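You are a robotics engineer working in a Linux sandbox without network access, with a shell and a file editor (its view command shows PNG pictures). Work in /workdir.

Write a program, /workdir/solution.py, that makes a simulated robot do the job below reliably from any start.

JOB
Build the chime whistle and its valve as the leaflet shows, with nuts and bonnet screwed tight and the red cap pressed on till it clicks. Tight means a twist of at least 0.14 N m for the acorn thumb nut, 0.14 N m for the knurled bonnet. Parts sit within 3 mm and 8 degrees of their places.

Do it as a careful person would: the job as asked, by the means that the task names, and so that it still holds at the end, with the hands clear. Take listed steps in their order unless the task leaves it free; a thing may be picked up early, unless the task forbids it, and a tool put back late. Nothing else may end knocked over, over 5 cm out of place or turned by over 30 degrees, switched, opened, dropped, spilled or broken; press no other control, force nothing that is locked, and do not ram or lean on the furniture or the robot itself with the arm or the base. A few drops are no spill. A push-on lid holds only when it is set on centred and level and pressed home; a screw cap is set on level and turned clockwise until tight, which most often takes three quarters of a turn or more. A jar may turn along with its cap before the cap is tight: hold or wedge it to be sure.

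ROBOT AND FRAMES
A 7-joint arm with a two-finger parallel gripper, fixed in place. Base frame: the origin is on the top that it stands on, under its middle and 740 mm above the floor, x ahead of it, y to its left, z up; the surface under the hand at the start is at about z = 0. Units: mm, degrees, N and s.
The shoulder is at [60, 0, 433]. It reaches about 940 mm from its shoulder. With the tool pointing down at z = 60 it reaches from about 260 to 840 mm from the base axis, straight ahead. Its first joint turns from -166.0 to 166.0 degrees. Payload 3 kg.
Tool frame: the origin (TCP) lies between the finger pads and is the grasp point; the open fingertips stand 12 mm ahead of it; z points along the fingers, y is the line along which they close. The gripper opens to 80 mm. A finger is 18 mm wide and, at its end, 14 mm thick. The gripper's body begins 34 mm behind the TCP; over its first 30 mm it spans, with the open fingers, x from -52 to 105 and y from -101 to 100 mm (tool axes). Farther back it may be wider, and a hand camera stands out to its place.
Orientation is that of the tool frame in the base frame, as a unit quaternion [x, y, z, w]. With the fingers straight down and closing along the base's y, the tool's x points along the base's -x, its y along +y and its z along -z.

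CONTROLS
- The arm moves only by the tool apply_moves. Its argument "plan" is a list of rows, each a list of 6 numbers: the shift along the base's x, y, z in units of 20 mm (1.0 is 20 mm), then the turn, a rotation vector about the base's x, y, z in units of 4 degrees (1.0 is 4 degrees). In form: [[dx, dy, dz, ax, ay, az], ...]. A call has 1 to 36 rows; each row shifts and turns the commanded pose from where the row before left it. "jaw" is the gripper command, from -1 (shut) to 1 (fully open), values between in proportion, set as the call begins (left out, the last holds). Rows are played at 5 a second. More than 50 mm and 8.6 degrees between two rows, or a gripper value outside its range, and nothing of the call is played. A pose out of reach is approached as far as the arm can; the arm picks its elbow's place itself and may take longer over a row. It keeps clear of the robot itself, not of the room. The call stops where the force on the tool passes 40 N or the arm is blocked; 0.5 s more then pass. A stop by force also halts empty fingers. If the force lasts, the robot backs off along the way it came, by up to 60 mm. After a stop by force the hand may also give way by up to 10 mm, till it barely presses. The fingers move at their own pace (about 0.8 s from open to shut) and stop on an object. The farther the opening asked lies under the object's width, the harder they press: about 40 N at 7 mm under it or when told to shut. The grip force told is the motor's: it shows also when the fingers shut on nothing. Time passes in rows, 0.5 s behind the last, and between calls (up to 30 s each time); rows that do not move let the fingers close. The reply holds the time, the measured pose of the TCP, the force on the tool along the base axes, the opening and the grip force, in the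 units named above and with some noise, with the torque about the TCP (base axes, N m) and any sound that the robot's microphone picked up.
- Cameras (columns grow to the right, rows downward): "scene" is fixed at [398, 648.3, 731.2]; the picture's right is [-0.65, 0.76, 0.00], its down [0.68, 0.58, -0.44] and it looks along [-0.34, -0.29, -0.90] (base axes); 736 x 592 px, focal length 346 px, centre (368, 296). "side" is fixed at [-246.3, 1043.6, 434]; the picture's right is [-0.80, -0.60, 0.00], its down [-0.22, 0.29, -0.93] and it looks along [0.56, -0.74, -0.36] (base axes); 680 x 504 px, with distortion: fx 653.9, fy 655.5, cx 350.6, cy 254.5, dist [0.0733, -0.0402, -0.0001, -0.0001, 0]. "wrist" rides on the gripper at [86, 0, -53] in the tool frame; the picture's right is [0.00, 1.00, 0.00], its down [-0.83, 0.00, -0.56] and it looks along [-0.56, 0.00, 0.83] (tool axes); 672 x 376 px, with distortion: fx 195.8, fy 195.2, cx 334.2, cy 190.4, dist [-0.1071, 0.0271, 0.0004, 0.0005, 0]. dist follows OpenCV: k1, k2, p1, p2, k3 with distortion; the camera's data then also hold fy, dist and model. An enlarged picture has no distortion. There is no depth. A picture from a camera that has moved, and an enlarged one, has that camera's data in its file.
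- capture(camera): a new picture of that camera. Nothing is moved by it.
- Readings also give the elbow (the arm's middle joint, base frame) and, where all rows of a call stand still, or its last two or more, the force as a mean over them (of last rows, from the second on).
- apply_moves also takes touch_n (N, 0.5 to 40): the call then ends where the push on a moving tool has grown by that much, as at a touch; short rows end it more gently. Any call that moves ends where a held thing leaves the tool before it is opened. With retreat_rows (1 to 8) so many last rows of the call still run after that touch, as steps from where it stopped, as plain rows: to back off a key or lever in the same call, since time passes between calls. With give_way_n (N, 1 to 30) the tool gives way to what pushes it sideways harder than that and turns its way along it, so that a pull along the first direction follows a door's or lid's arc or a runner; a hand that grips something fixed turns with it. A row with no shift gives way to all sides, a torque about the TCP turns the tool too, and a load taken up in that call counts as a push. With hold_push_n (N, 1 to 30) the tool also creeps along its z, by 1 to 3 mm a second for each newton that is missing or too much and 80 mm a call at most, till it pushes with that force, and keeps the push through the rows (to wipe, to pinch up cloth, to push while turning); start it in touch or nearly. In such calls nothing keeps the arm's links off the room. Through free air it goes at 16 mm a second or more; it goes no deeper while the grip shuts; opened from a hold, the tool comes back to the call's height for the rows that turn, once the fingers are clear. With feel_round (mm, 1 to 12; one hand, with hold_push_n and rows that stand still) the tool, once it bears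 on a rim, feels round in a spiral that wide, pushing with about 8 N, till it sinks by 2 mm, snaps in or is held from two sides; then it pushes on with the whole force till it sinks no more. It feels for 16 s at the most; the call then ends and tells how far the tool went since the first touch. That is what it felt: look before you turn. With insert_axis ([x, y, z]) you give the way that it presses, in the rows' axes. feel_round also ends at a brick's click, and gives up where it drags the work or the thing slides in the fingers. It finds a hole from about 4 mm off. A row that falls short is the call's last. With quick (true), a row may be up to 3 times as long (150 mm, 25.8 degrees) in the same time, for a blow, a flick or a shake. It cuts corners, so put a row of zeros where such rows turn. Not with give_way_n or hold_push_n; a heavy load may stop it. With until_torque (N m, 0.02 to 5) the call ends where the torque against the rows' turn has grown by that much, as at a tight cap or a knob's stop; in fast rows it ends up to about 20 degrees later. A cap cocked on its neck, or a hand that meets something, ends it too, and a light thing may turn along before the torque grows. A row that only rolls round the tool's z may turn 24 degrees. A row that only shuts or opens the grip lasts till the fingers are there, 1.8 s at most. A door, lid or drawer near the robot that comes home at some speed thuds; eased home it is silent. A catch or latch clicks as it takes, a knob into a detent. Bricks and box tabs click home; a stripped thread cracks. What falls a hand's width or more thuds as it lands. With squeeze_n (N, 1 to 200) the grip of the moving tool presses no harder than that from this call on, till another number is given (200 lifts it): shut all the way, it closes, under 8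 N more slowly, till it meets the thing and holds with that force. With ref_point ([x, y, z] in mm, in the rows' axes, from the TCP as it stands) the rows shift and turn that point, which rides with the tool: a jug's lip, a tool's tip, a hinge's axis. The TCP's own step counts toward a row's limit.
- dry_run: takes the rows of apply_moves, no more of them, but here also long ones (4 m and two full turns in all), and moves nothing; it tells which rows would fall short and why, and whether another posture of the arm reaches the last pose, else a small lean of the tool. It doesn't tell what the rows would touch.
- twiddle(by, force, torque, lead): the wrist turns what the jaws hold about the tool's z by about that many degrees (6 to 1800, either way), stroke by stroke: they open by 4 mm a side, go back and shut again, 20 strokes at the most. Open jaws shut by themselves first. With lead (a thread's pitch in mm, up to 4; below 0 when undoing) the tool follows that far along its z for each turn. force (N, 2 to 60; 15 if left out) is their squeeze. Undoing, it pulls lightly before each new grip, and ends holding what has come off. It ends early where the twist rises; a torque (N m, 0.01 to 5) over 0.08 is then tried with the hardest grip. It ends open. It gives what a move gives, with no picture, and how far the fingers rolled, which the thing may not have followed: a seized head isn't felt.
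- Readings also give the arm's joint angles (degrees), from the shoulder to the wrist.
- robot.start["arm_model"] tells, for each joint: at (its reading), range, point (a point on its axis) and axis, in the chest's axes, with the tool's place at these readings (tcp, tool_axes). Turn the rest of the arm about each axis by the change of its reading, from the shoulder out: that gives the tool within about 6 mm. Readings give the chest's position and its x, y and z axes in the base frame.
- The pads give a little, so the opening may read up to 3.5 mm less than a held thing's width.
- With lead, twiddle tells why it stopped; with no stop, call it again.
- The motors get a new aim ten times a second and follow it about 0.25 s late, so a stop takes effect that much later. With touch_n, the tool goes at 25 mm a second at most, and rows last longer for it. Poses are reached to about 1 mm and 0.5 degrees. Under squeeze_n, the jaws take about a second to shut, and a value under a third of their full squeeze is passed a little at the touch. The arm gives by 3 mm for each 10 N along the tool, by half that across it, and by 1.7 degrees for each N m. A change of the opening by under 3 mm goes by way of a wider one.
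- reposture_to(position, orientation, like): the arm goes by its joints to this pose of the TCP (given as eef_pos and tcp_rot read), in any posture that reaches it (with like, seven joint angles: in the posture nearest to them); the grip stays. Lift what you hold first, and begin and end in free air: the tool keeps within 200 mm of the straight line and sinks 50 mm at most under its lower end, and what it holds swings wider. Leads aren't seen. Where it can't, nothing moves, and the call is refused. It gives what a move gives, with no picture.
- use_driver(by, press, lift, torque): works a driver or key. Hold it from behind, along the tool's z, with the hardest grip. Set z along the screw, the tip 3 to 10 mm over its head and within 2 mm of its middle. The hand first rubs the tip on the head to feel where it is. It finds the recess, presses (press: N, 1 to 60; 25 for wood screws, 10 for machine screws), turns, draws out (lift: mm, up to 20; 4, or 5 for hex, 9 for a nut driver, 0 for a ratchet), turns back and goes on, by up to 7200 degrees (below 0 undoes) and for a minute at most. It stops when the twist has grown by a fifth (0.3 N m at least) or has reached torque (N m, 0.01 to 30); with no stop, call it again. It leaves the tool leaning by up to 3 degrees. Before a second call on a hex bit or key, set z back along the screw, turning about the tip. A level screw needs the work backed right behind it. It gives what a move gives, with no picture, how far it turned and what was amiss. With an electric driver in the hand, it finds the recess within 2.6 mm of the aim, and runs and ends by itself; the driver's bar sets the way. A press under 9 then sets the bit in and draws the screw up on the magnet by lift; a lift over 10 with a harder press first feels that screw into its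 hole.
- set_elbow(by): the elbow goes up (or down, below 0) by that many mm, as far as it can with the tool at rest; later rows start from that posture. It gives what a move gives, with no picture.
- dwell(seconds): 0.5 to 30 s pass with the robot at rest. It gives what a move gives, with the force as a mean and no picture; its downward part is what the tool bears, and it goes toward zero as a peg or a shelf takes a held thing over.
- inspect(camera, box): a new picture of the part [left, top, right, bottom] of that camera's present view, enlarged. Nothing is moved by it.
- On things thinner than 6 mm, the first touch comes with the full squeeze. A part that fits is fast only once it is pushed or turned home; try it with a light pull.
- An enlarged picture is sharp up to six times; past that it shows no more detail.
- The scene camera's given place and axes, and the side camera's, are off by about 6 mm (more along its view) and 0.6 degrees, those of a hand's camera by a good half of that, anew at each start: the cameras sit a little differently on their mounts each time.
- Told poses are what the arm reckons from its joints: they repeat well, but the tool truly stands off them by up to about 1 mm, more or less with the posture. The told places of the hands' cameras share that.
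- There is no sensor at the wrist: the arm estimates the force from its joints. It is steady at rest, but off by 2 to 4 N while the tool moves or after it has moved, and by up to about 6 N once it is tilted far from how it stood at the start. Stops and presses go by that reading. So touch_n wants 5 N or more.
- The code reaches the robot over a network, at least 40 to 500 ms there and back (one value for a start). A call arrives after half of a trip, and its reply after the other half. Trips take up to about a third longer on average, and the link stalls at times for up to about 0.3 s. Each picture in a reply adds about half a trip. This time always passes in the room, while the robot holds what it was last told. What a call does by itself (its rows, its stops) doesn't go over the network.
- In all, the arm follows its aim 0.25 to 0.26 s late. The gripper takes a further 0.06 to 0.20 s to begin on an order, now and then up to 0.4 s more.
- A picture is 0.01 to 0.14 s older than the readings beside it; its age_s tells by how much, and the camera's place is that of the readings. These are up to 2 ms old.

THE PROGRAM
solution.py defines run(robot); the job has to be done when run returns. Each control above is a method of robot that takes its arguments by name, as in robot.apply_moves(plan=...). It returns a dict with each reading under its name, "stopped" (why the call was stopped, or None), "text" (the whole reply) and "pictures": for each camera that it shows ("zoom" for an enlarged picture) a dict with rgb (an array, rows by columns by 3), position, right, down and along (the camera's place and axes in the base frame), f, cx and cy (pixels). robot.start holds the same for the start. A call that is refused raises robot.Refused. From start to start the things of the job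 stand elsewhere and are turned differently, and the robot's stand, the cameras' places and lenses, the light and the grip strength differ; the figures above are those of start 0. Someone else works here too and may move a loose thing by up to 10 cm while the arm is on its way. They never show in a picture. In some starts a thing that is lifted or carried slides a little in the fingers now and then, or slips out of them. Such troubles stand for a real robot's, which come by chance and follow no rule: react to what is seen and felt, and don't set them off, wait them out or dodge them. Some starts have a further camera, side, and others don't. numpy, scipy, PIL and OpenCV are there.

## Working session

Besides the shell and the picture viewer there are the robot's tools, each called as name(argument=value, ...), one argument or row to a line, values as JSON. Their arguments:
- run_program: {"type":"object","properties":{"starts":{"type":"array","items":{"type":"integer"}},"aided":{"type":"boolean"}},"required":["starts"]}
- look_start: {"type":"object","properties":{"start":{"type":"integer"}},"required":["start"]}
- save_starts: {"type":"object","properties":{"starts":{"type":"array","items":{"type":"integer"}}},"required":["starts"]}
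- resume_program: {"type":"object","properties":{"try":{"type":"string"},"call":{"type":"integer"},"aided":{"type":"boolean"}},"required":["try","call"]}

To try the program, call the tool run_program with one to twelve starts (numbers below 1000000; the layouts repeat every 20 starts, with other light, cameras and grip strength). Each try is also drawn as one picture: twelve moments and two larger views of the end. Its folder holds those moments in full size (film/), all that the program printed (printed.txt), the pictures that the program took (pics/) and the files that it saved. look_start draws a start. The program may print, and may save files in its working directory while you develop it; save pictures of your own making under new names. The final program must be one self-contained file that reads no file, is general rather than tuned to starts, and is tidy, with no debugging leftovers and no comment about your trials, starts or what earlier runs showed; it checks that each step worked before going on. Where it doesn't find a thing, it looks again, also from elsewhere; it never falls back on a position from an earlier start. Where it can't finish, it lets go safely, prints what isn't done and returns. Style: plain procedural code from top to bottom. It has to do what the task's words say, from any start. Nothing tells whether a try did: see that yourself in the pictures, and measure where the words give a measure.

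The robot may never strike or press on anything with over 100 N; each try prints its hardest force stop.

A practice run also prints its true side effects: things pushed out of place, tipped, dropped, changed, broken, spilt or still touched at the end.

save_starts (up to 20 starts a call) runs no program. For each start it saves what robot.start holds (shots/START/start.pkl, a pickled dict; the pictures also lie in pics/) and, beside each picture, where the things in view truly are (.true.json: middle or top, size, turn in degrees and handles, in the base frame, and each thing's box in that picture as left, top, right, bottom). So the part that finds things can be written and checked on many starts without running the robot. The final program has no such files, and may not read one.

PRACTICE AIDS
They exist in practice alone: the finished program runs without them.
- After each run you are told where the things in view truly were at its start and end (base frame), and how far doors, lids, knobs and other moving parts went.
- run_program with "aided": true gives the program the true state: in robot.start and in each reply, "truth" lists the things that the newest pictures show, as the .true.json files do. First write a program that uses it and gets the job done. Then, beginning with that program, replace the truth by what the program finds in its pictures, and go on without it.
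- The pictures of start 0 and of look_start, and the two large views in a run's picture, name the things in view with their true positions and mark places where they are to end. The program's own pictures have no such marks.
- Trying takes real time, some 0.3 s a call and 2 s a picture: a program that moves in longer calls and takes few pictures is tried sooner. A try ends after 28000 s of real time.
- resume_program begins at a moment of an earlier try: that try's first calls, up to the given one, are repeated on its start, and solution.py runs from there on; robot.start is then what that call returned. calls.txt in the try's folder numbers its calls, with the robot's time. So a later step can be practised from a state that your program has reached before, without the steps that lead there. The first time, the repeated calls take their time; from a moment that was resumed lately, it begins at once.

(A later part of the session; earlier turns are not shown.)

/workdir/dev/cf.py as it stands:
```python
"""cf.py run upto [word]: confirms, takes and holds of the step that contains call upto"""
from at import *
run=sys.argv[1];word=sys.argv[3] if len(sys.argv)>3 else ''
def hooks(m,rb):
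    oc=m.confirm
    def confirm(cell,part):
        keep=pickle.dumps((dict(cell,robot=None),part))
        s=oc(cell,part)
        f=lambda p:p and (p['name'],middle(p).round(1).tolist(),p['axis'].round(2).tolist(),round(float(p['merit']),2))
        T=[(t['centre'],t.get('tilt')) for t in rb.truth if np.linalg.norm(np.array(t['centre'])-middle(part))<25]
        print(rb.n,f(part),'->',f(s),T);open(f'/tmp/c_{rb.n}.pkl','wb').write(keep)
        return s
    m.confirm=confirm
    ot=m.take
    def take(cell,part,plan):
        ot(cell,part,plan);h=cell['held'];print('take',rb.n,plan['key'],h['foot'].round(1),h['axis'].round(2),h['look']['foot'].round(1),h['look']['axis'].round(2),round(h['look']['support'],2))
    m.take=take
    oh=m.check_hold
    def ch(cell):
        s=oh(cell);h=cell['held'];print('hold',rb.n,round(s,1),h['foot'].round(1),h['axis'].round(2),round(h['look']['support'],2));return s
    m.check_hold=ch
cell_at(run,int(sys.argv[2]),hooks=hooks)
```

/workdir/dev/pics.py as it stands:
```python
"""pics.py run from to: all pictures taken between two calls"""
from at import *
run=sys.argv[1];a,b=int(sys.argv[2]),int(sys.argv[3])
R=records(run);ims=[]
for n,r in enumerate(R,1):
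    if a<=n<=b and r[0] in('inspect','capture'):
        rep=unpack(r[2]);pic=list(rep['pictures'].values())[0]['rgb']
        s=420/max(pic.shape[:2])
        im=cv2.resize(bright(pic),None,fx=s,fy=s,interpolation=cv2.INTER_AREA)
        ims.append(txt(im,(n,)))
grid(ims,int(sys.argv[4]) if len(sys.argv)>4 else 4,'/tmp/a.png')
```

View /tmp/a.png

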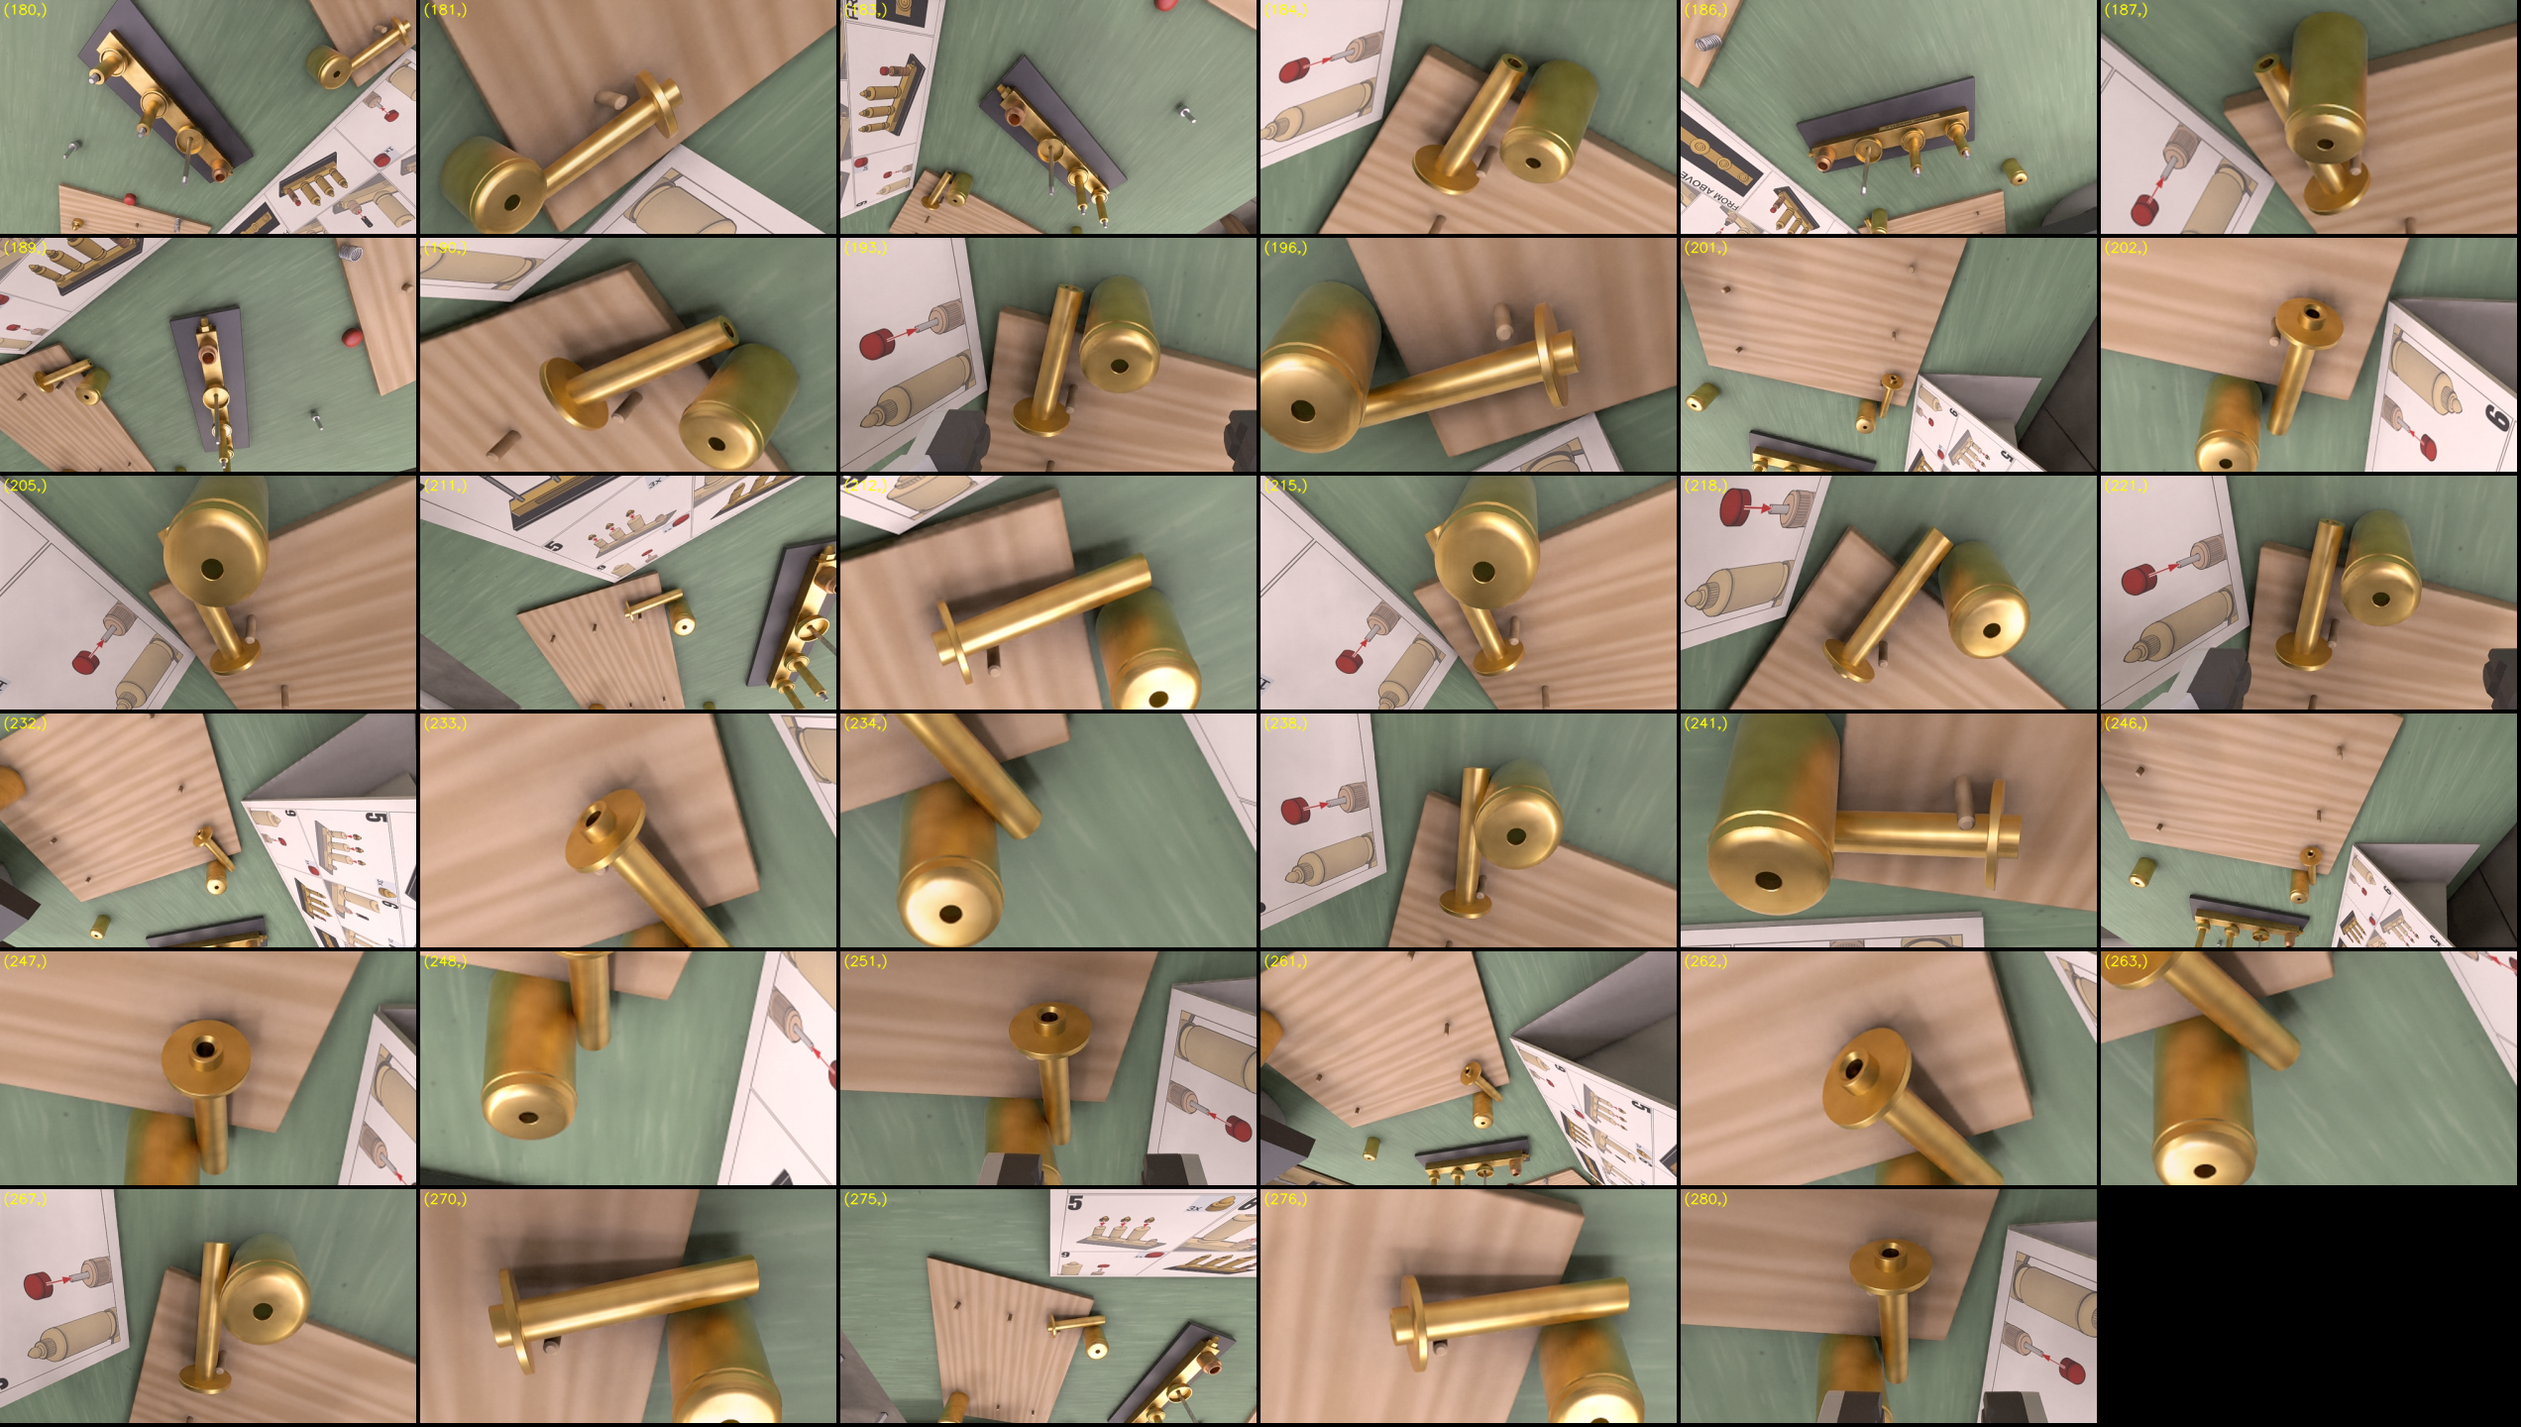

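```bash
cd /workdir; cat src/47_parts.py src/42_room.py src/35_models.py
```

```text
# ---------------------------------------------------------------- finding the parts

def platforms(cell):
    """The flat things that a part can rest on, apart from the table: the pose and the box of each."""
    return [(board, BOARD) for board in cell['boards']] + [(cell['manifold'], PLATE)]


def ground_under(cell, point):
    return max([box[1, 2] for pose, box in platforms(cell) if np.all(np.abs(relative(pose, point)[:2]) < box[1, :2])], default=0.0)


def resting(name, spot, axis, ground):
    """A part with its middle over a spot and its lowest point on the ground."""
    shape = SHAPES[name]
    lowest_point = (shape['profile'][:, 1] * axis[2] - shape['profile'][:, 0] * np.hypot(*axis[:2])).min()
    return dict(name=name, axis=axis, foot=np.append(spot[:2] - axis[:2] * shape['height'] / 2, ground - lowest_point))


def can_rest(cell, part, ground):
    """Whether a part's middle is over a platform, if it is on one, or else the part is clear of them all."""
    points = surface(part) if ground == 0 else middle(part)[None] * [1, 1, 0] + 5 * UP
    inside = -min(box_distance(relative(pose, points), box[0] - 99 * UP, box[1] + 99 * UP * (ground > 0)).min() for pose, box in platforms(cell))
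    return inside < 2 if ground == 0 else inside > -1


def stances(shape):
    """The directions that the axis of a part at rest can have."""
    axes = [UP] + [axis for tilt in shape['rests'] for axis in pointing(np.arange(0, 360, 15), tilt)]
    return axes + [-UP] * (shape['kind'] in ('chamber', 'bell', 'bonnet', 'cap'))


def bodies(part):
    """The convex pieces of a part, as points."""
    frame = frame_about(part['axis'])
    return [part['foot'] + ring @ frame.T for ring in SHAPES[part['name']]['rings']]


def tinted(cell, view):
    return (colours(cell, view)['brass'] + colours(cell, view)['red'] > 0.5).astype(np.float32)


def free_ground(cell, view):
    """A mask of the pixels that show neither the hand nor any of the big things. Brass or red that shows
    against a plain side of one of these is taken to stand before it."""
    plain = [box_edges(STAND[0] - 8, STAND[1] + 8, 40)[0], placed(cell['manifold'], corners(PLATE[0] - 2, PLATE[1] + 2))]
    pieces = [corners(BAR[0] - 3, BAR[1] + (34, 3, 2))] + [foot + ring * [1.3, 1.3, 1.02] for shape, foot in FITTINGS for ring in shape['rings']]
    pieces += [body + 2 * unit(body - middle(part)) for part in cell['built'] for body in bodies(part)]
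    coloured = [placed(cell['manifold'], piece) for piece in pieces]
    if cell['leaflet'] is not None:
        sheet = placed(cell['leaflet'], box_edges(LEAFLET[0] - 5, LEAFLET[1] + 5, 40)[0] @ turn(1, LEAFLET_LEAN).T)
        plain += [sheet] + [placed(cell['leaflet'], piece) for piece in (corners(*EASEL[0]) * [1, 1.01, 0], corners(*EASEL[1]))]
        coloured += [sheet] * int((relative(cell['leaflet'], view['p']) @ turn(1, LEAFLET_LEAN))[0] < 10)
    mask = np.ones_like(uncovered(view))
    for body in plain:
        paint(view, mask, body, 0)
    mask = np.maximum(mask, tinted(cell, view)) * uncovered(view)
    for body in coloured:
        paint(view, mask, body, 0)
    return mask


def flatten(cell, view):
    """What a picture shows, laid out on the table top at one millimetre a pixel."""
    height, width = view['rgb'].shape[:2]
    rim = at_height(view, np.array([(0, 0), (width, 0), (0, height), (width, height)]), 0)[:, :2]
    centre = at_height(view, np.array([width, height]) / 2, 0)[:2]
    origin, end = np.maximum(rim.min(0), centre - 380) - 70, np.minimum(rim.max(0), centre + 380) + 70
    x, y = np.meshgrid(*[np.arange(a, b) for a, b in zip(origin, end)])
    pixels = project(view, np.dstack([x, y, 0 * x]))
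    table, around = (on_map(layer, np.dstack([x, y])) > 0.5 for layer in (cell['table'], cv2.dilate(cell['table'], disc(41))))
    known = (sample(free_ground(cell, view), pixels) > 0.99) & (table | around & (sample(tinted(cell, view), pixels) > 0.99))
    flat = dict(view=view, origin=origin, known=known.astype(np.float32), parts=[])
    nearness = max(1, 0.77 * view['p'][2] / max(view['p'][2] - 82, 0.3 * view['p'][2]))
    foreign = cv2.blur(sample(colours(cell, view)['table'] + colours(cell, view)['wood'], pixels), (3, 3)) < 0.75
    for colour, (least, most) in COLOURS.items():
        mask = sample(colours(cell, view)[colour], pixels)
        stretch = (foreign if colour == 'steel' else mask > 0.2) | (colour != 'brass') & ~in_picture(view, pixels, 1)
        expanse = cv2.morphologyEx(stretch.astype(np.uint8), cv2.MORPH_OPEN, disc(int(most * nearness) | 1))
        mask *= 1 - cv2.dilate(expanse * in_picture(view, pixels, 1), disc(9))
        flat[colour] = cv2.morphologyEx(mask * known, cv2.MORPH_CLOSE, disc(least + 2))
    flat['steel'] *= 1 - cv2.dilate(np.maximum(flat['brass'], flat['red']), disc(5))
    return flat


def silhouette(flat, part):
    """The patch of table that a part hides, as a small mask and the place of its corner."""
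    eye = flat['view']['p']
    shadows = [eye[:2] + (body - eye)[:, :2] * eye[2] / (eye[2] - body[:, 2:]) - flat['origin'] for body in bodies(part)]
    corner = np.floor(np.vstack(shadows).min(0)).astype(int) - 5
    mask = np.zeros((np.vstack(shadows).max(0).astype(int) - corner + 7)[::-1].clip(1, 400), np.float32)
    for shadow in shadows:
        cv2.fillConvexPoly(mask, cv2.convexHull(np.rint((shadow - corner) * 8).astype(np.int32)), 1, cv2.LINE_8, 3)
    return mask, corner


def window(image, corner, size):
    """A piece of an image, with zeros where it reaches beyond the image."""
    return cv2.warpAffine(image, np.array([[1, 0, -corner[0]], [0, 1, -corner[1]]], float), (int(size[1]), int(size[0])))


def coverage(flat, part):
    """How much of a part's outline is in sight, is filled by its colour, and is overrun by it."""
    mask, corner = silhouette(flat, part)
    colour, known = (window(flat[key], corner, mask.shape) for key in (SHAPES[part['name']]['colour'], 'known'))
    rim = (cv2.dilate(mask, np.ones((7, 7))) - cv2.dilate(mask, np.ones((3, 3)))) * known
    seen, filled = (mask * known).sum(), (mask * known * colour).sum() + 10 * SHAPES[part['name']]['filled']
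    return seen / max(mask.sum(), 1), filled / (seen + 10), (rim * colour).sum() / (rim.sum() + 1)


def match_outline(cell, flat, colour, name, axis, spot, reach):
    """Shifts a part by up to reach mm to where its outline covers most of a colour."""
    part = resting(name, spot, axis, ground_under(cell, spot))
    mask, corner = silhouette(flat, part)
    gains = cv2.matchTemplate(window(colour, corner - reach, np.add(mask.shape, 2 * reach)), mask, cv2.TM_CCORR)
    shift = np.array(np.unravel_index(gains.argmax(), gains.shape)[::-1]) - reach
    return gains.max(), spot + np.append(shift, 0) * (1 - middle(part)[2] / flat['view']['p'][2])


def past(parts):
    """A test of which points can be seen past some parts."""
    return lambda view, points: ~np.any([behind_part(SHAPES[part['name']], part['foot'], part['axis'], points, view['p']) for part in parts], 0)


def fit_resting(flat, name, spot, axis, ground, spans):
    """Fits the place of a part at rest, and the direction of one that lies on its side."""
    keep = past([other for other in flat['parts'] if 12 < np.linalg.norm((middle(other) - spot)[:2]) < 100])
    lying, rest = abs(axis[2]) < 0.99, min(SHAPES[name]['rests'], key=lambda tilt: abs(tilt - angle_between(axis, UP)))
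    tilt, prior = (rest, [3, 3, 10, SHAPES[name]['sway']]) if lying else (180 * (axis[2] < 0), [3, 3, 0.01, 0.01])

    def pose_of(values):
        part = resting(name, spot + np.append(values[:2], 0), pointing(heading(axis) + values[2], tilt + values[3]), ground)
        return part['foot'], part['axis']
    values, support, _ = fit_edges([flat['view']], part_model(SHAPES[name], pose_of), np.zeros(4), prior, spans, keep)
    foot, axis = pose_of(values)
    return dict(name=name, foot=foot, axis=axis), support


def ribs(view, part):
    """How much of a part's near side is crossed by edges, as the turns of a spring make them."""
    line = part['foot'] + np.linspace(0.15, 0.85, 80)[:, None] * SHAPES[part['name']]['height'] * part['axis']
    pixels = project(view, line + 3 * frame_about(part['axis'], view['p'] - part['foot'])[:, 0])
    slope = sum(way * sample(gradient, pixels) for way, gradient in zip(unit(pixels[-1] - pixels[0]), gradients(view)))
    strength = (slope ** 2).sum(1)
    return np.mean(strength / (strength + (2 * EDGE_CONTRAST) ** 2))


def end_fits(view, part):
    """1 if a hollow part turns its mouth to the camera and the deep brown of its inside shows there,
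    -1 if that shows where its closed end should be, else 0."""
    shape = SHAPES[part['name']]
    side = np.dot(unit(view['p'] - middle(part)), part['axis'])
    if shape['kind'] not in ('bell', 'bonnet') or abs(side) < 0.3:
        return 0
    face = np.array([(share * shape['radius'] * x, share * shape['radius'] * y, shape['height'] * (side > 0)) for share in (0.4, 0.55, 0.7) for x, y in CIRCLE])
    red, green, blue = np.log(np.median(sample(view['rgb'], project(view, part['foot'] + face @ frame_about(part['axis']).T)), 0) + 2)
    return -np.sign(side) * ramp(2 * red - green - blue, 1.65, 2.1)


def settle(cell, flat, name, axis, spot, spans=(2, 1.3, 0.8, 0.5, 0.4)):
    """Fits a resting part to a picture's edges; its merit tells how well it explains the picture."""
    best, first = dict(merit=-1), ground_under(cell, spot)
    ray = middle(resting(name, spot, axis, first)) - flat['view']['p']
    for ground in {ground_under(cell, spot + 9 * np.append(way, 0)) for way in CIRCLE[::3]}:
        part, support = fit_resting(flat, name, spot + ray * (ground - first) / ray[2], axis, ground, spans)
        seen, filled, overrun = coverage(flat, part)
        merit = min(support / SHAPES[name]['crisp'], max(support, 0.7)) * min(1, filled / SHAPES[name]['filled']) * (1 - overrun)
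        merit *= (1 if can_rest(cell, part, ground) else 0.75) * (1 if axis[2] > 0.99 else 0.92)
        merit *= (0.4 + 0.6 * on_map(cell['table'], middle(part))) * (1 + SHAPES[name]['ribbed'] * ramp(ribs(flat['view'], part), 0.35, 0.7))
        merit *= 1 + 0.2 * end_fits(flat['view'], part)
        if merit * min(1, seen + 0.15) > best['merit']:
            best = dict(part, merit=merit * min(1, seen + 0.15), likeness=merit, seen=seen)
    return best


def identify(cell, flat, colour, blob):
    """The part that best explains a patch of one colour."""
    rows, columns = np.nonzero(blob)
    gains, eye = {}, flat['view']['p']
    centre = np.append(flat['origin'] + [columns.mean(), rows.mean()], 0)
    reach, guesses = int(min(max(np.ptp(rows), np.ptp(columns)) / 2, 45)) + 6, []
    for name, shape in SHAPES.items():
        if shape['colour'] == colour:
            gains[name] = (flat[colour] - 0.45 * shape['filled']) * flat['known']
            for axis in stances(shape):
                spot = centre + (eye - centre) * middle(resting(name, centre, axis, ground_under(cell, centre)))[2] / eye[2]
                score, spot = match_outline(cell, flat, gains[name], name, axis, spot * [1, 1, 0], reach)
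                guesses.append((score * (1.1 if axis[2] > 0.99 else 1), spot, name, axis))
    guesses.sort(key=lambda guess: -guess[0])
    tried, fits = [], []
    for score, spot, name, axis in guesses:
        sure = any(fit['merit'] > SURE + 0.1 for fit in fits)
        enough = len(tried) >= (8 if sure else 14) or score < (0.7 if sure else 0.3) * guesses[0][0]
        if enough and (colour != 'steel' or any(name == other and abs(axis[2] - way[2]) < 0.5 for other, way in tried)):
            continue
        if all(name != other or np.dot(axis, way) < 0.8 or abs(axis[2] - way[2]) > 0.3 for other, way in tried):
            tried.append((name, axis))
            fits.append(settle(cell, flat, name, axis, match_outline(cell, flat, gains[name], name, axis, spot, 6)[1]))
    fits.sort(key=lambda fit: -fit['merit'])
    if colour == 'steel':
        for fit in {(fit['name'], fit['axis'][2] > 0.99): fit for fit in fits[::-1]}.values():
            shift = best_shift(flat['view'], *outline(SHAPES[fit['name']], fit['foot'], fit['axis'], eye), 10)
            spot = middle(fit) + shift - (middle(fit) - eye) * shift[2] / (middle(fit) - eye)[2]
            fits.append(settle(cell, flat, fit['name'], fit['axis'], spot * [1, 1, 0]))
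    if fits and DOUBTFUL - 0.1 < fits[0]['merit'] < SURE + 0.1:
        fits += [settle(cell, flat, fit['name'], turn(2, angle) @ fit['axis'], middle(fit) * [1, 1, 0], WIDE_SPANS)
                 for fit in fits[:3] for angle in (0, -9, 9)[:1 if abs(fit['axis'][2]) > 0.99 else 3]]
    return max(fits, key=lambda fit: fit['merit'], default=dict(merit=0))


def blobs(flat, colour):
    """The patches of one colour that nothing accounts for yet, the largest first."""
    mask = cv2.morphologyEx((flat[colour] * flat['known'] > 0.4).astype(np.uint8), cv2.MORPH_OPEN, disc(COLOURS[colour][0]))
    _, labels, stats, _ = cv2.connectedComponentsWithStats(mask)
    return [labels == k for k in 1 + np.argsort(-stats[1:, 4]) if stats[k, 4] > (30 if colour == 'steel' else 100)]


def account_for(flat, part):
    mask, corner = silhouette(flat, part)
    flat['known'] = flat['known'] * (1 - window(cv2.dilate(mask, np.ones((7, 7))), -corner, flat['known'].shape))
    flat['parts'] = flat['parts'] + [part]


def parts_in(cell, flat):
    """The parts in a picture that nothing accounts for yet."""
    found, before = [], dict(flat)
    for colour in COLOURS:
        for blob in blobs(flat, colour)[:8]:
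            for _ in range(4):
                rest = [piece for piece in blobs(flat, colour) if (piece & blob).any()]
                part = identify(cell, flat, colour, rest[0]) if rest else dict(merit=0)
                if part['merit'] < DOUBTFUL:
                    break
                found.append(part)
                account_for(flat, part)
    for k, part in enumerate(found):
        alone, later = dict(before), [other for other in found[k + 1:] if np.linalg.norm(middle(other) - middle(part)) < 90]
        if later and part['merit'] < SURE + 0.15:
            for other in found[:k] + later:
                account_for(alone, other)
            found[k] = max(part, settle(cell, alone, part['name'], part['axis'], middle(part) * [1, 1, 0]), key=lambda fit: fit['merit'])
    return found
def surface(part):
    """Points on the outside of a part, in the frame that its foot and axis are given in."""
    return part['foot'] + SHAPES[part['name']]['skin'] @ frame_about(part['axis']).T


def middle(part):
    return part['foot'] + part['axis'] * SHAPES[part['name']]['height'] / 2


def room_of(cell, without=None, pegs=True):
    """What the robot must keep off: big things as blocks, small things as points."""
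    blocks = [(np.zeros(3), np.eye(3), np.array([(-3000, -3000, -500), (3000, 3000, 0.3)])), (np.zeros(3), np.eye(3), STAND)]
    points = [np.zeros((0, 3))] + [surface(part) for part in cell['loose'] if part is not without]
    if cell['wall'] is not None:
        blocks.append((placed(cell['wall'], np.zeros(3)), turn(2, cell['wall'][2]), np.array([(-12, -3000, 0), (3000, 3000, 3000)])))
    if cell['leaflet'] is not None:
        origin, R = placed(cell['leaflet'], np.zeros(3)), turn(2, cell['leaflet'][2])
        blocks.append((origin, R @ turn(1, LEAFLET_LEAN), LEAFLET + [(-6, -5, 0), (18, 5, 8)]))
        blocks += [(origin, R, box) for box in EASEL]
    for board in cell['boards']:
        blocks.append((placed(board, np.zeros(3)), turn(2, board[2]), BOARD))
        points += [placed(board, [(x + dx, y + dy, z) for x, y in PEGS for dx, dy in 4 * CIRCLE[::5] for z in (16, 23, 30)])] * pegs
    if cell['manifold'] is not None:
        pose = cell['manifold']
        blocks += [(placed(pose, np.zeros(3)), turn(2, pose[2]), box) for box in (PLATE, BAR + [(0, 0, 0), (17, 0, 0)])]
        points += [placed(pose, foot + shape['skin']) for shape, foot in FITTINGS]
        points += [placed(pose, surface(part)) for part in cell['built']]
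    return [np.array(column, float) for column in zip(*blocks)], np.vstack(points)


def block_distance(room, points):
    origins, frames, boxes = room[0]
    return box_distance((points - origins[:, None]) @ frames, boxes[:, :1], boxes[:, 1:]).min(0)


@lru_cache(maxsize=None)
def hand_model(opening):
    """The hand's boxes, with a margin on all but the fingers, and points along their edges."""
    boxes = hand_boxes(opening)
    boxes[6:] += [[-1.5], [1.5]]
    points = [box_edges(low, high, step=6 if k < 6 else 22)[0] for k, (low, high) in enumerate(boxes)]
    return boxes, np.vstack(points + [corners(low, high) for low, high in boxes])


def hand_clearance(room, p, R, opening):
    """How far the hand stays from the room and from the robot's own column, up to 25 mm."""
    boxes, skin = hand_model(int(np.ceil(opening)))
    skin = p + skin @ R.T
    origins, frames, blocks = room[0]
    close = box_distance(((p - 120 * R[:, 2] - origins)[:, None] @ frames)[:, 0], blocks[:, 0], blocks[:, 1]) < 185
    gaps = [block_distance([(origins[close], frames[close], blocks[close])], skin).min()] if close.any() else []
    gaps.append(np.maximum(np.hypot(skin[:, 0] - SHOULDER[0], skin[:, 1]) - 85, skin[:, 2] - 520).min())
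    near = room[1] @ R - p @ R
    near = near[(near[:, 2] < 35) & (near[:, 0] > -80) & (near[:, 0] < 135) & (np.abs(near[:, 1]) < 125)]
    return min(*gaps, box_distance(near, boxes[:, :1], boxes[:, 1:]).min(initial=25))


def arm_clearance(room, postures):
    """How far the arm above the hand stays from the room, for rows of joint readings."""
    origins, frames = forward(postures)
    link = ARM_BALLS[:, 0]
    balls = origins[:, link] + np.einsum('nbij,bj->nbi', frames[:, link], ARM_BALLS[:, 1:4])
    gap = block_distance(room, balls.reshape(-1, 3)).reshape(balls.shape[:2])
    gap[:, 6:] = np.minimum(gap, np.maximum(np.linalg.norm((balls - SHOULDER)[..., :2], axis=2) - 85, balls[..., 2] - 520))[:, 6:]
    low = balls[..., 2] < 260
    if low.any() and len(room[1]):
        gap[low] = np.minimum(gap[low], np.linalg.norm(balls[low][:, None] - room[1][::7], axis=2).min(1))
    return (gap - ARM_BALLS[:, 4]).min(1) - 8


def strain(postures):
    """How awkward postures are: twisted, near a joint's stop or nearly stretched out."""
    slack = np.minimum(postures - LIMITS[:, 0], LIMITS[:, 1] - postures)
    return (np.abs(postures[:, 2]) / 40 + np.abs(postures[:, 4]) / 70 + ((np.maximum(8 - slack, 0) / 5.5) ** 2).sum(1)
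            + (np.maximum(48 - postures[:, 3], 0) / 7) ** 2 + np.maximum(np.abs(postures[:, 0]) - 115, 0) / 10)


def posture_after(room, posture, p, R):
    """The posture that a straight move ends in; None if the arm cannot make it or does not stay clear."""
    postures = track(posture, p, R)
    return None if postures is None or arm_clearance(room, postures[::-4]).min() < 0 else postures[-1]


def posture_for(room, p, R, near, weight=0.002, onward=()):
    """The easiest posture that keeps the arm clear, and its cost; or None. With places onward, the tool
    must be able to go on to them in straight moves, and the posture given is that at the last of them."""
    postures = inverse(p, R)
    if len(postures) == 0 or len(onward) and len(inverse(onward[-1], R)) == 0:
        return None
    cost = strain(postures) + weight * np.abs(postures - near).sum(1)
    for _ in range(7):
        first, least = postures[cost.argmin()], cost.min()
        posture = first if arm_clearance(room, first[None])[0] > 0 else None
        for place in onward:
            posture = posture if posture is None else posture_after(room, posture, place, R)
        if posture is not None:
            return posture, least + max(0, np.diff(strain(np.array([first, posture])))[0]) / 2
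        other = np.abs(postures - first).max(1) > 18
        postures, cost = postures[other], cost[other]
        if len(cost) == 0:
            break
    return None
def manifold_edges(cell, eye):
    """The edges of the manifold and of what is built on it that can be seen from the eye, in its own frame."""
    things = FITTINGS + [(SHAPES[part['name']], part['foot']) for part in cell['built']]
    edges = [box_edges(low, high, 4, eye) for low, high in (PLATE, BAR)]
    edges = [(points[points[:, 2] > box[0, 2]], ways[points[:, 2] > box[0, 2]]) for (points, ways), box in zip(edges, (PLATE, BAR))]
    edges += [outline(shape, foot, UP, eye, 1.2) for shape, foot in things]
    points, tangents = (np.vstack(column) for column in zip(*edges))
    owner = np.repeat(np.arange(len(edges)), [len(edge[0]) for edge in edges]) - 2
    hidden = crosses_box(points, eye, BAR[0] + 0.5, BAR[1] - 0.5)
    for k, (shape, foot) in enumerate(things):
        hidden |= (owner != k) & behind_part(shape, foot, UP, points, eye)
    return points[~hidden], tangents[~hidden]


def fit_manifold(cell, views, pose, prior, spans, keep=None):
    """Fits the manifold's x, y, yaw and z and the six figures of the camera's mounting error."""
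    def model(view, values):
        correct(view, values[4:])
        points, tangents = manifold_edges(cell, relative(values, view['p']) - values[3] * UP)

        def reproject(other):
            return project(correct(dict(view), other[4:]), placed(other, points) + other[3] * UP)
        return placed(values, points) + values[3] * UP, tangents @ turn(2, values[2]).T, reproject
    return fit_edges(views, model, np.concatenate([pose[:3], [0], cell['error']]), prior, spans, keep)


def fit_part(views, part, prior, spans, frame=None, keep=None):
    """Fits a part's middle (three figures, along frame) and the turn of its axis about frame's axes."""
    shape, centre = SHAPES[part['name']], middle(part)
    frame = np.eye(3) if frame is None else frame

    def pose_of(values):
        axis = spin(frame @ values[3:]) @ part['axis']
        return centre + frame @ values[:3] - axis * shape['height'] / 2, axis
    values, support, _ = fit_edges(views, part_model(shape, pose_of), np.zeros(6), prior, spans, keep)
    foot, axis = pose_of(values)
    return dict(part, foot=foot, axis=axis), support
```

```bash
cd /workdir; dev/py dev/cf.py 029_start239 440 2>&1 | tail -20; dev/py dev/pics.py 029_start239 392 440 6
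```

```text
385 ('small bell', [242.1, 642.6, 32.5], [0.0, -0.0, 1.0], 0.83) -> ('small bell', [241.9, 642.2, 32.5], [0.0, -0.0, 1.0], 0.74) [([242.0, 642.0, 33.0], 0)]
take 390 (0, (30, 26), 0, 0) [ 0.3 -0.1 30.1] [-0.  0. -1.] [ 0.4 -0.1 30.6] [-0.01 -0.   -1.  ] 0.88
small bell: the small bell slipped out of the fingers
400 ('small bell', [282.0, 643.1, 23.3], [0.61, 0.8, 0.01], 0.74) -> ('small bell', [280.0, 641.4, 23.4], [-0.59, -0.81, 0.0], 0.65) [([281.0, 644.0, 23.0], 90)]
404 ('small bell', [280.0, 641.4, 23.4], [-0.59, -0.81, 0.0], 0.65) -> ('small bell', [282.3, 643.4, 23.3], [0.59, 0.81, 0.01], 0.76) [([281.0, 644.0, 23.0], 90)]
408 ('small bell', [282.3, 643.4, 23.3], [0.59, 0.81, 0.01], 0.76) -> ('small bell', [280.6, 641.9, 23.3], [-0.6, -0.8, 0.0], 0.66) [([281.0, 644.0, 23.0], 90)]
412 ('small bell', [280.6, 641.9, 23.3], [-0.6, -0.8, 0.0], 0.66) -> ('small bell', [282.0, 643.4, 23.4], [0.6, 0.8, -0.0], 0.84) [([281.0, 644.0, 23.0], 90)]
416 ('small bell', [282.0, 643.4, 23.4], [0.6, 0.8, -0.0], 0.84) -> ('small bell', [279.7, 641.3, 23.4], [-0.59, -0.81, -0.0], 0.65) [([281.0, 644.0, 23.0], 90)]
small bell: the small bell could not be approached
421 ('small bell', [279.7, 641.3, 23.4], [-0.59, -0.81, -0.0], 0.65) -> ('small bell', [282.1, 643.4, 23.4], [0.6, 0.8, 0.0], 0.82) [([281.0, 644.0, 23.0], 90)]
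425 ('small bell', [282.1, 643.4, 23.4], [0.6, 0.8, 0.0], 0.82) -> ('small bell', [280.2, 642.0, 23.3], [-0.59, -0.81, 0.01], 0.65) [([281.0, 644.0, 23.0], 90)]
429 ('small bell', [280.2, 642.0, 23.3], [-0.59, -0.81, 0.01], 0.65) -> ('small bell', [282.1, 643.4, 23.3], [0.59, 0.81, 0.01], 0.75) [([281.0, 644.0, 23.0], 90)]
433 ('small bell', [282.1, 643.4, 23.3], [0.59, 0.81, 0.01], 0.75) -> ('small bell', [280.2, 641.4, 23.3], [-0.6, -0.8, 0.01], 0.67) [([281.0, 644.0, 23.0], 90)]
437 ('small bell', [280.2, 641.4, 23.3], [-0.6, -0.8, 0.01], 0.67) -> ('small bell', [282.0, 643.0, 23.3], [0.59, 0.81, 0.01], 0.72) [([281.0, 644.0, 23.0], 90)]
small bell: the small bell could not be approached
```

View /tmp/a.png

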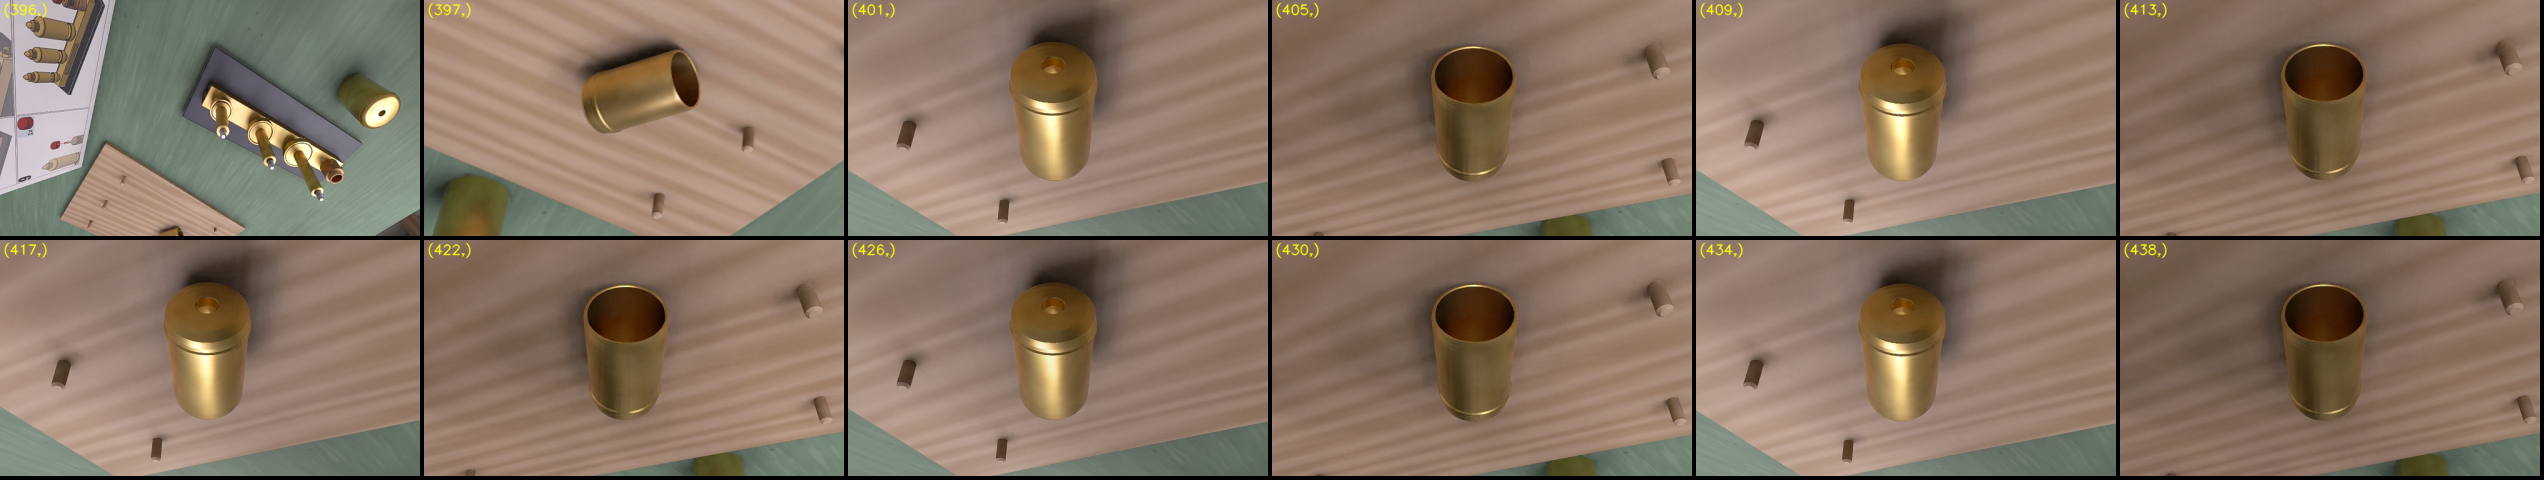

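```bash
cd /workdir; ls -t dev | head -30; cat dev/allconf.py; cat dev/at.py; ls /tmp/confs_* | wc -l; ls runs | tr '\n' ' '
```

```text
reconf.py
allconf.py
mock.py
mc.py
cf.py
pics.py
conf.py
reg.py
end.py
rs.py
seen.py
tail.py
steel7.py
steel6.py
steel5.py
steel4.py
steel3.py
steel2.py
steel.py
mc2.py
furn.pkl
lf.py
py
at.py
exp2.py
yaw.py
exp.py
ws.py
tv.sh
tq.py
"""collects every confirm of recorded runs: (run, n, cell, part, seen, truth) -> /tmp/confs_<run>.pkl"""
from at import *
for run in sys.argv[1:]:
    out=[];S=sorted((int(f[:-4].split('_')[-1])) for f in glob.glob(f'/workdir/runs/{run}*/state_*.pkl'))
    def hooks(m,rb):
        oc=m.confirm;m.print=lambda *a:None
        def confirm(cell,part):
            keep=pickle.dumps((dict(cell,robot=None),part));s=oc(cell,part)
            T=[t for t in rb.truth if np.linalg.norm(np.array(t['centre'])-middle(part))<14]
            out.append((rb.n,keep,s and dict(s),T));return s
        m.confirm=confirm
    for a,b in zip(S,S[1:]+[10**6]): cell_at(run,b-1,hooks=hooks)
    pickle.dump(out,open(f'/tmp/confs_{run}.pkl','wb'));print(run,len(out),flush=True)
"""the cell of a recorded run at call n (replayed with the run's own code, or with core if own=False)"""
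import sys,os,re,types;sys.path.insert(0,'/workdir/dev')
from real import *
def own_code(run):
    t=open(glob.glob(f'/workdir/runs/{run}*/solution.py')[0]).read().split('# ---- practice tracing')[0]
    m=types.ModuleType('own');exec(compile(t,'own','exec'),m.__dict__);return m
def cell_at(run,n,own=True,hooks=None,cache=True):
    c=f'/tmp/cell_{run}_{n}.pkl'
    if cache and own and not hooks and os.path.exists(c): return pickle.load(open(c,'rb'))
    m=own_code(run) if own else core
    S=sorted((int(f[:-4].split('_')[-1]),int(f.split('_')[-2]),f) for f in glob.glob(f'/workdir/runs/{run}*/state_*.pkl'))
    S=[s for s in S if s[0]<=n];rb=Replay(run,n)
    if hooks: hooks(m,rb)
    try:
        if S:
            cell=pickle.load(open(S[-1][2],'rb'));cell['robot']=rb
            while rb.n<S[-1][0]: rb.n+=not isinstance(pickle.load(rb.f)[2],str)
            m.carry_out(cell,m.STEPS[S[-1][1]])
        else:
            cell=m.new_cell(rb);m.search(cell,list(m.SHAPES),m.specks(cell,m.survey_furniture(cell)),10)
    except (Replay.End,m.Trouble): pass
    cell={k:v for k,v in cell.items() if k!='robot'};cell['truth']=rb.truth
    if own: pickle.dump(cell,open(c,'wb'))
    return cell
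def view_at(run,n,cell,R=None):
    R=R or records(run);c,a,r=R[n];r=unpack(r);v=as_view(list(r['pictures'].values())[-1] if c!='inspect' else r['pictures']['zoom'])
    o=[x[2]['opening'] for x in R[:n] if 'opening' in x[2]][-1]
    offset,axes=cell['mount'];T=v['told_R'].T@axes;v['tool']=(v['told_p']-T@offset,T,o);return correct(v,cell['error'])
def overlay(v,cell,g=.75):
    im=bright(v['rgb'],g);O,F,B=room_of(cell)[0]
    for o,f,b in list(zip(O,F,B))[1:]:
        if np.abs(b).max()<1000: dots(im,v,o+box_edges(*b,8)[0]@f.T,(0,255,255))
    for p in cell['loose']: dots(im,v,outline(SHAPES[p['name']],p['foot'],p['axis'],v['p'])[0][::3],(255,0,255))
    return im
8
002_start0 003_start0 004_start0 004_start11 004_start16 004_start8 005_start0 005_start11 005_start13 005_start18 005_start5 005_start8 006_start12 007_start12 008_start32 008_start52 009_start32 010_start32 011_start52 012_start32 013_start52 014_start32 015_start52 016_start32 017_start32 018_start0 018_start1 018_start10 018_start11 018_start2 018_start3 018_start4 018_start5 018_start6 018_start7 018_start8 018_start9 019_start11 019_start13 019_start16 019_start18 020_start12 020_start20 020_start21 020_start31 021_start20 022_start100 022_start101 022_start111 022_start113 023_start100 023_start101 023_start111 023_start113 024_start100 024_start102 024_start108 024_start111 025_start102 025_start108 025_start111 025_start120 026_start203 026_start204 026_start205 026_start206 027_start207 027_start208 027_start209 027_start210 027_start212 027_start214 027_start215 027_start226 028_start221 028_start228 028_start233 028_start236 028_start237 028_start238 028_start239 028_start246 029_start233 029_start237 029_start239 029_start243 029_start246 029_start249 029_start253 029_start257 
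```

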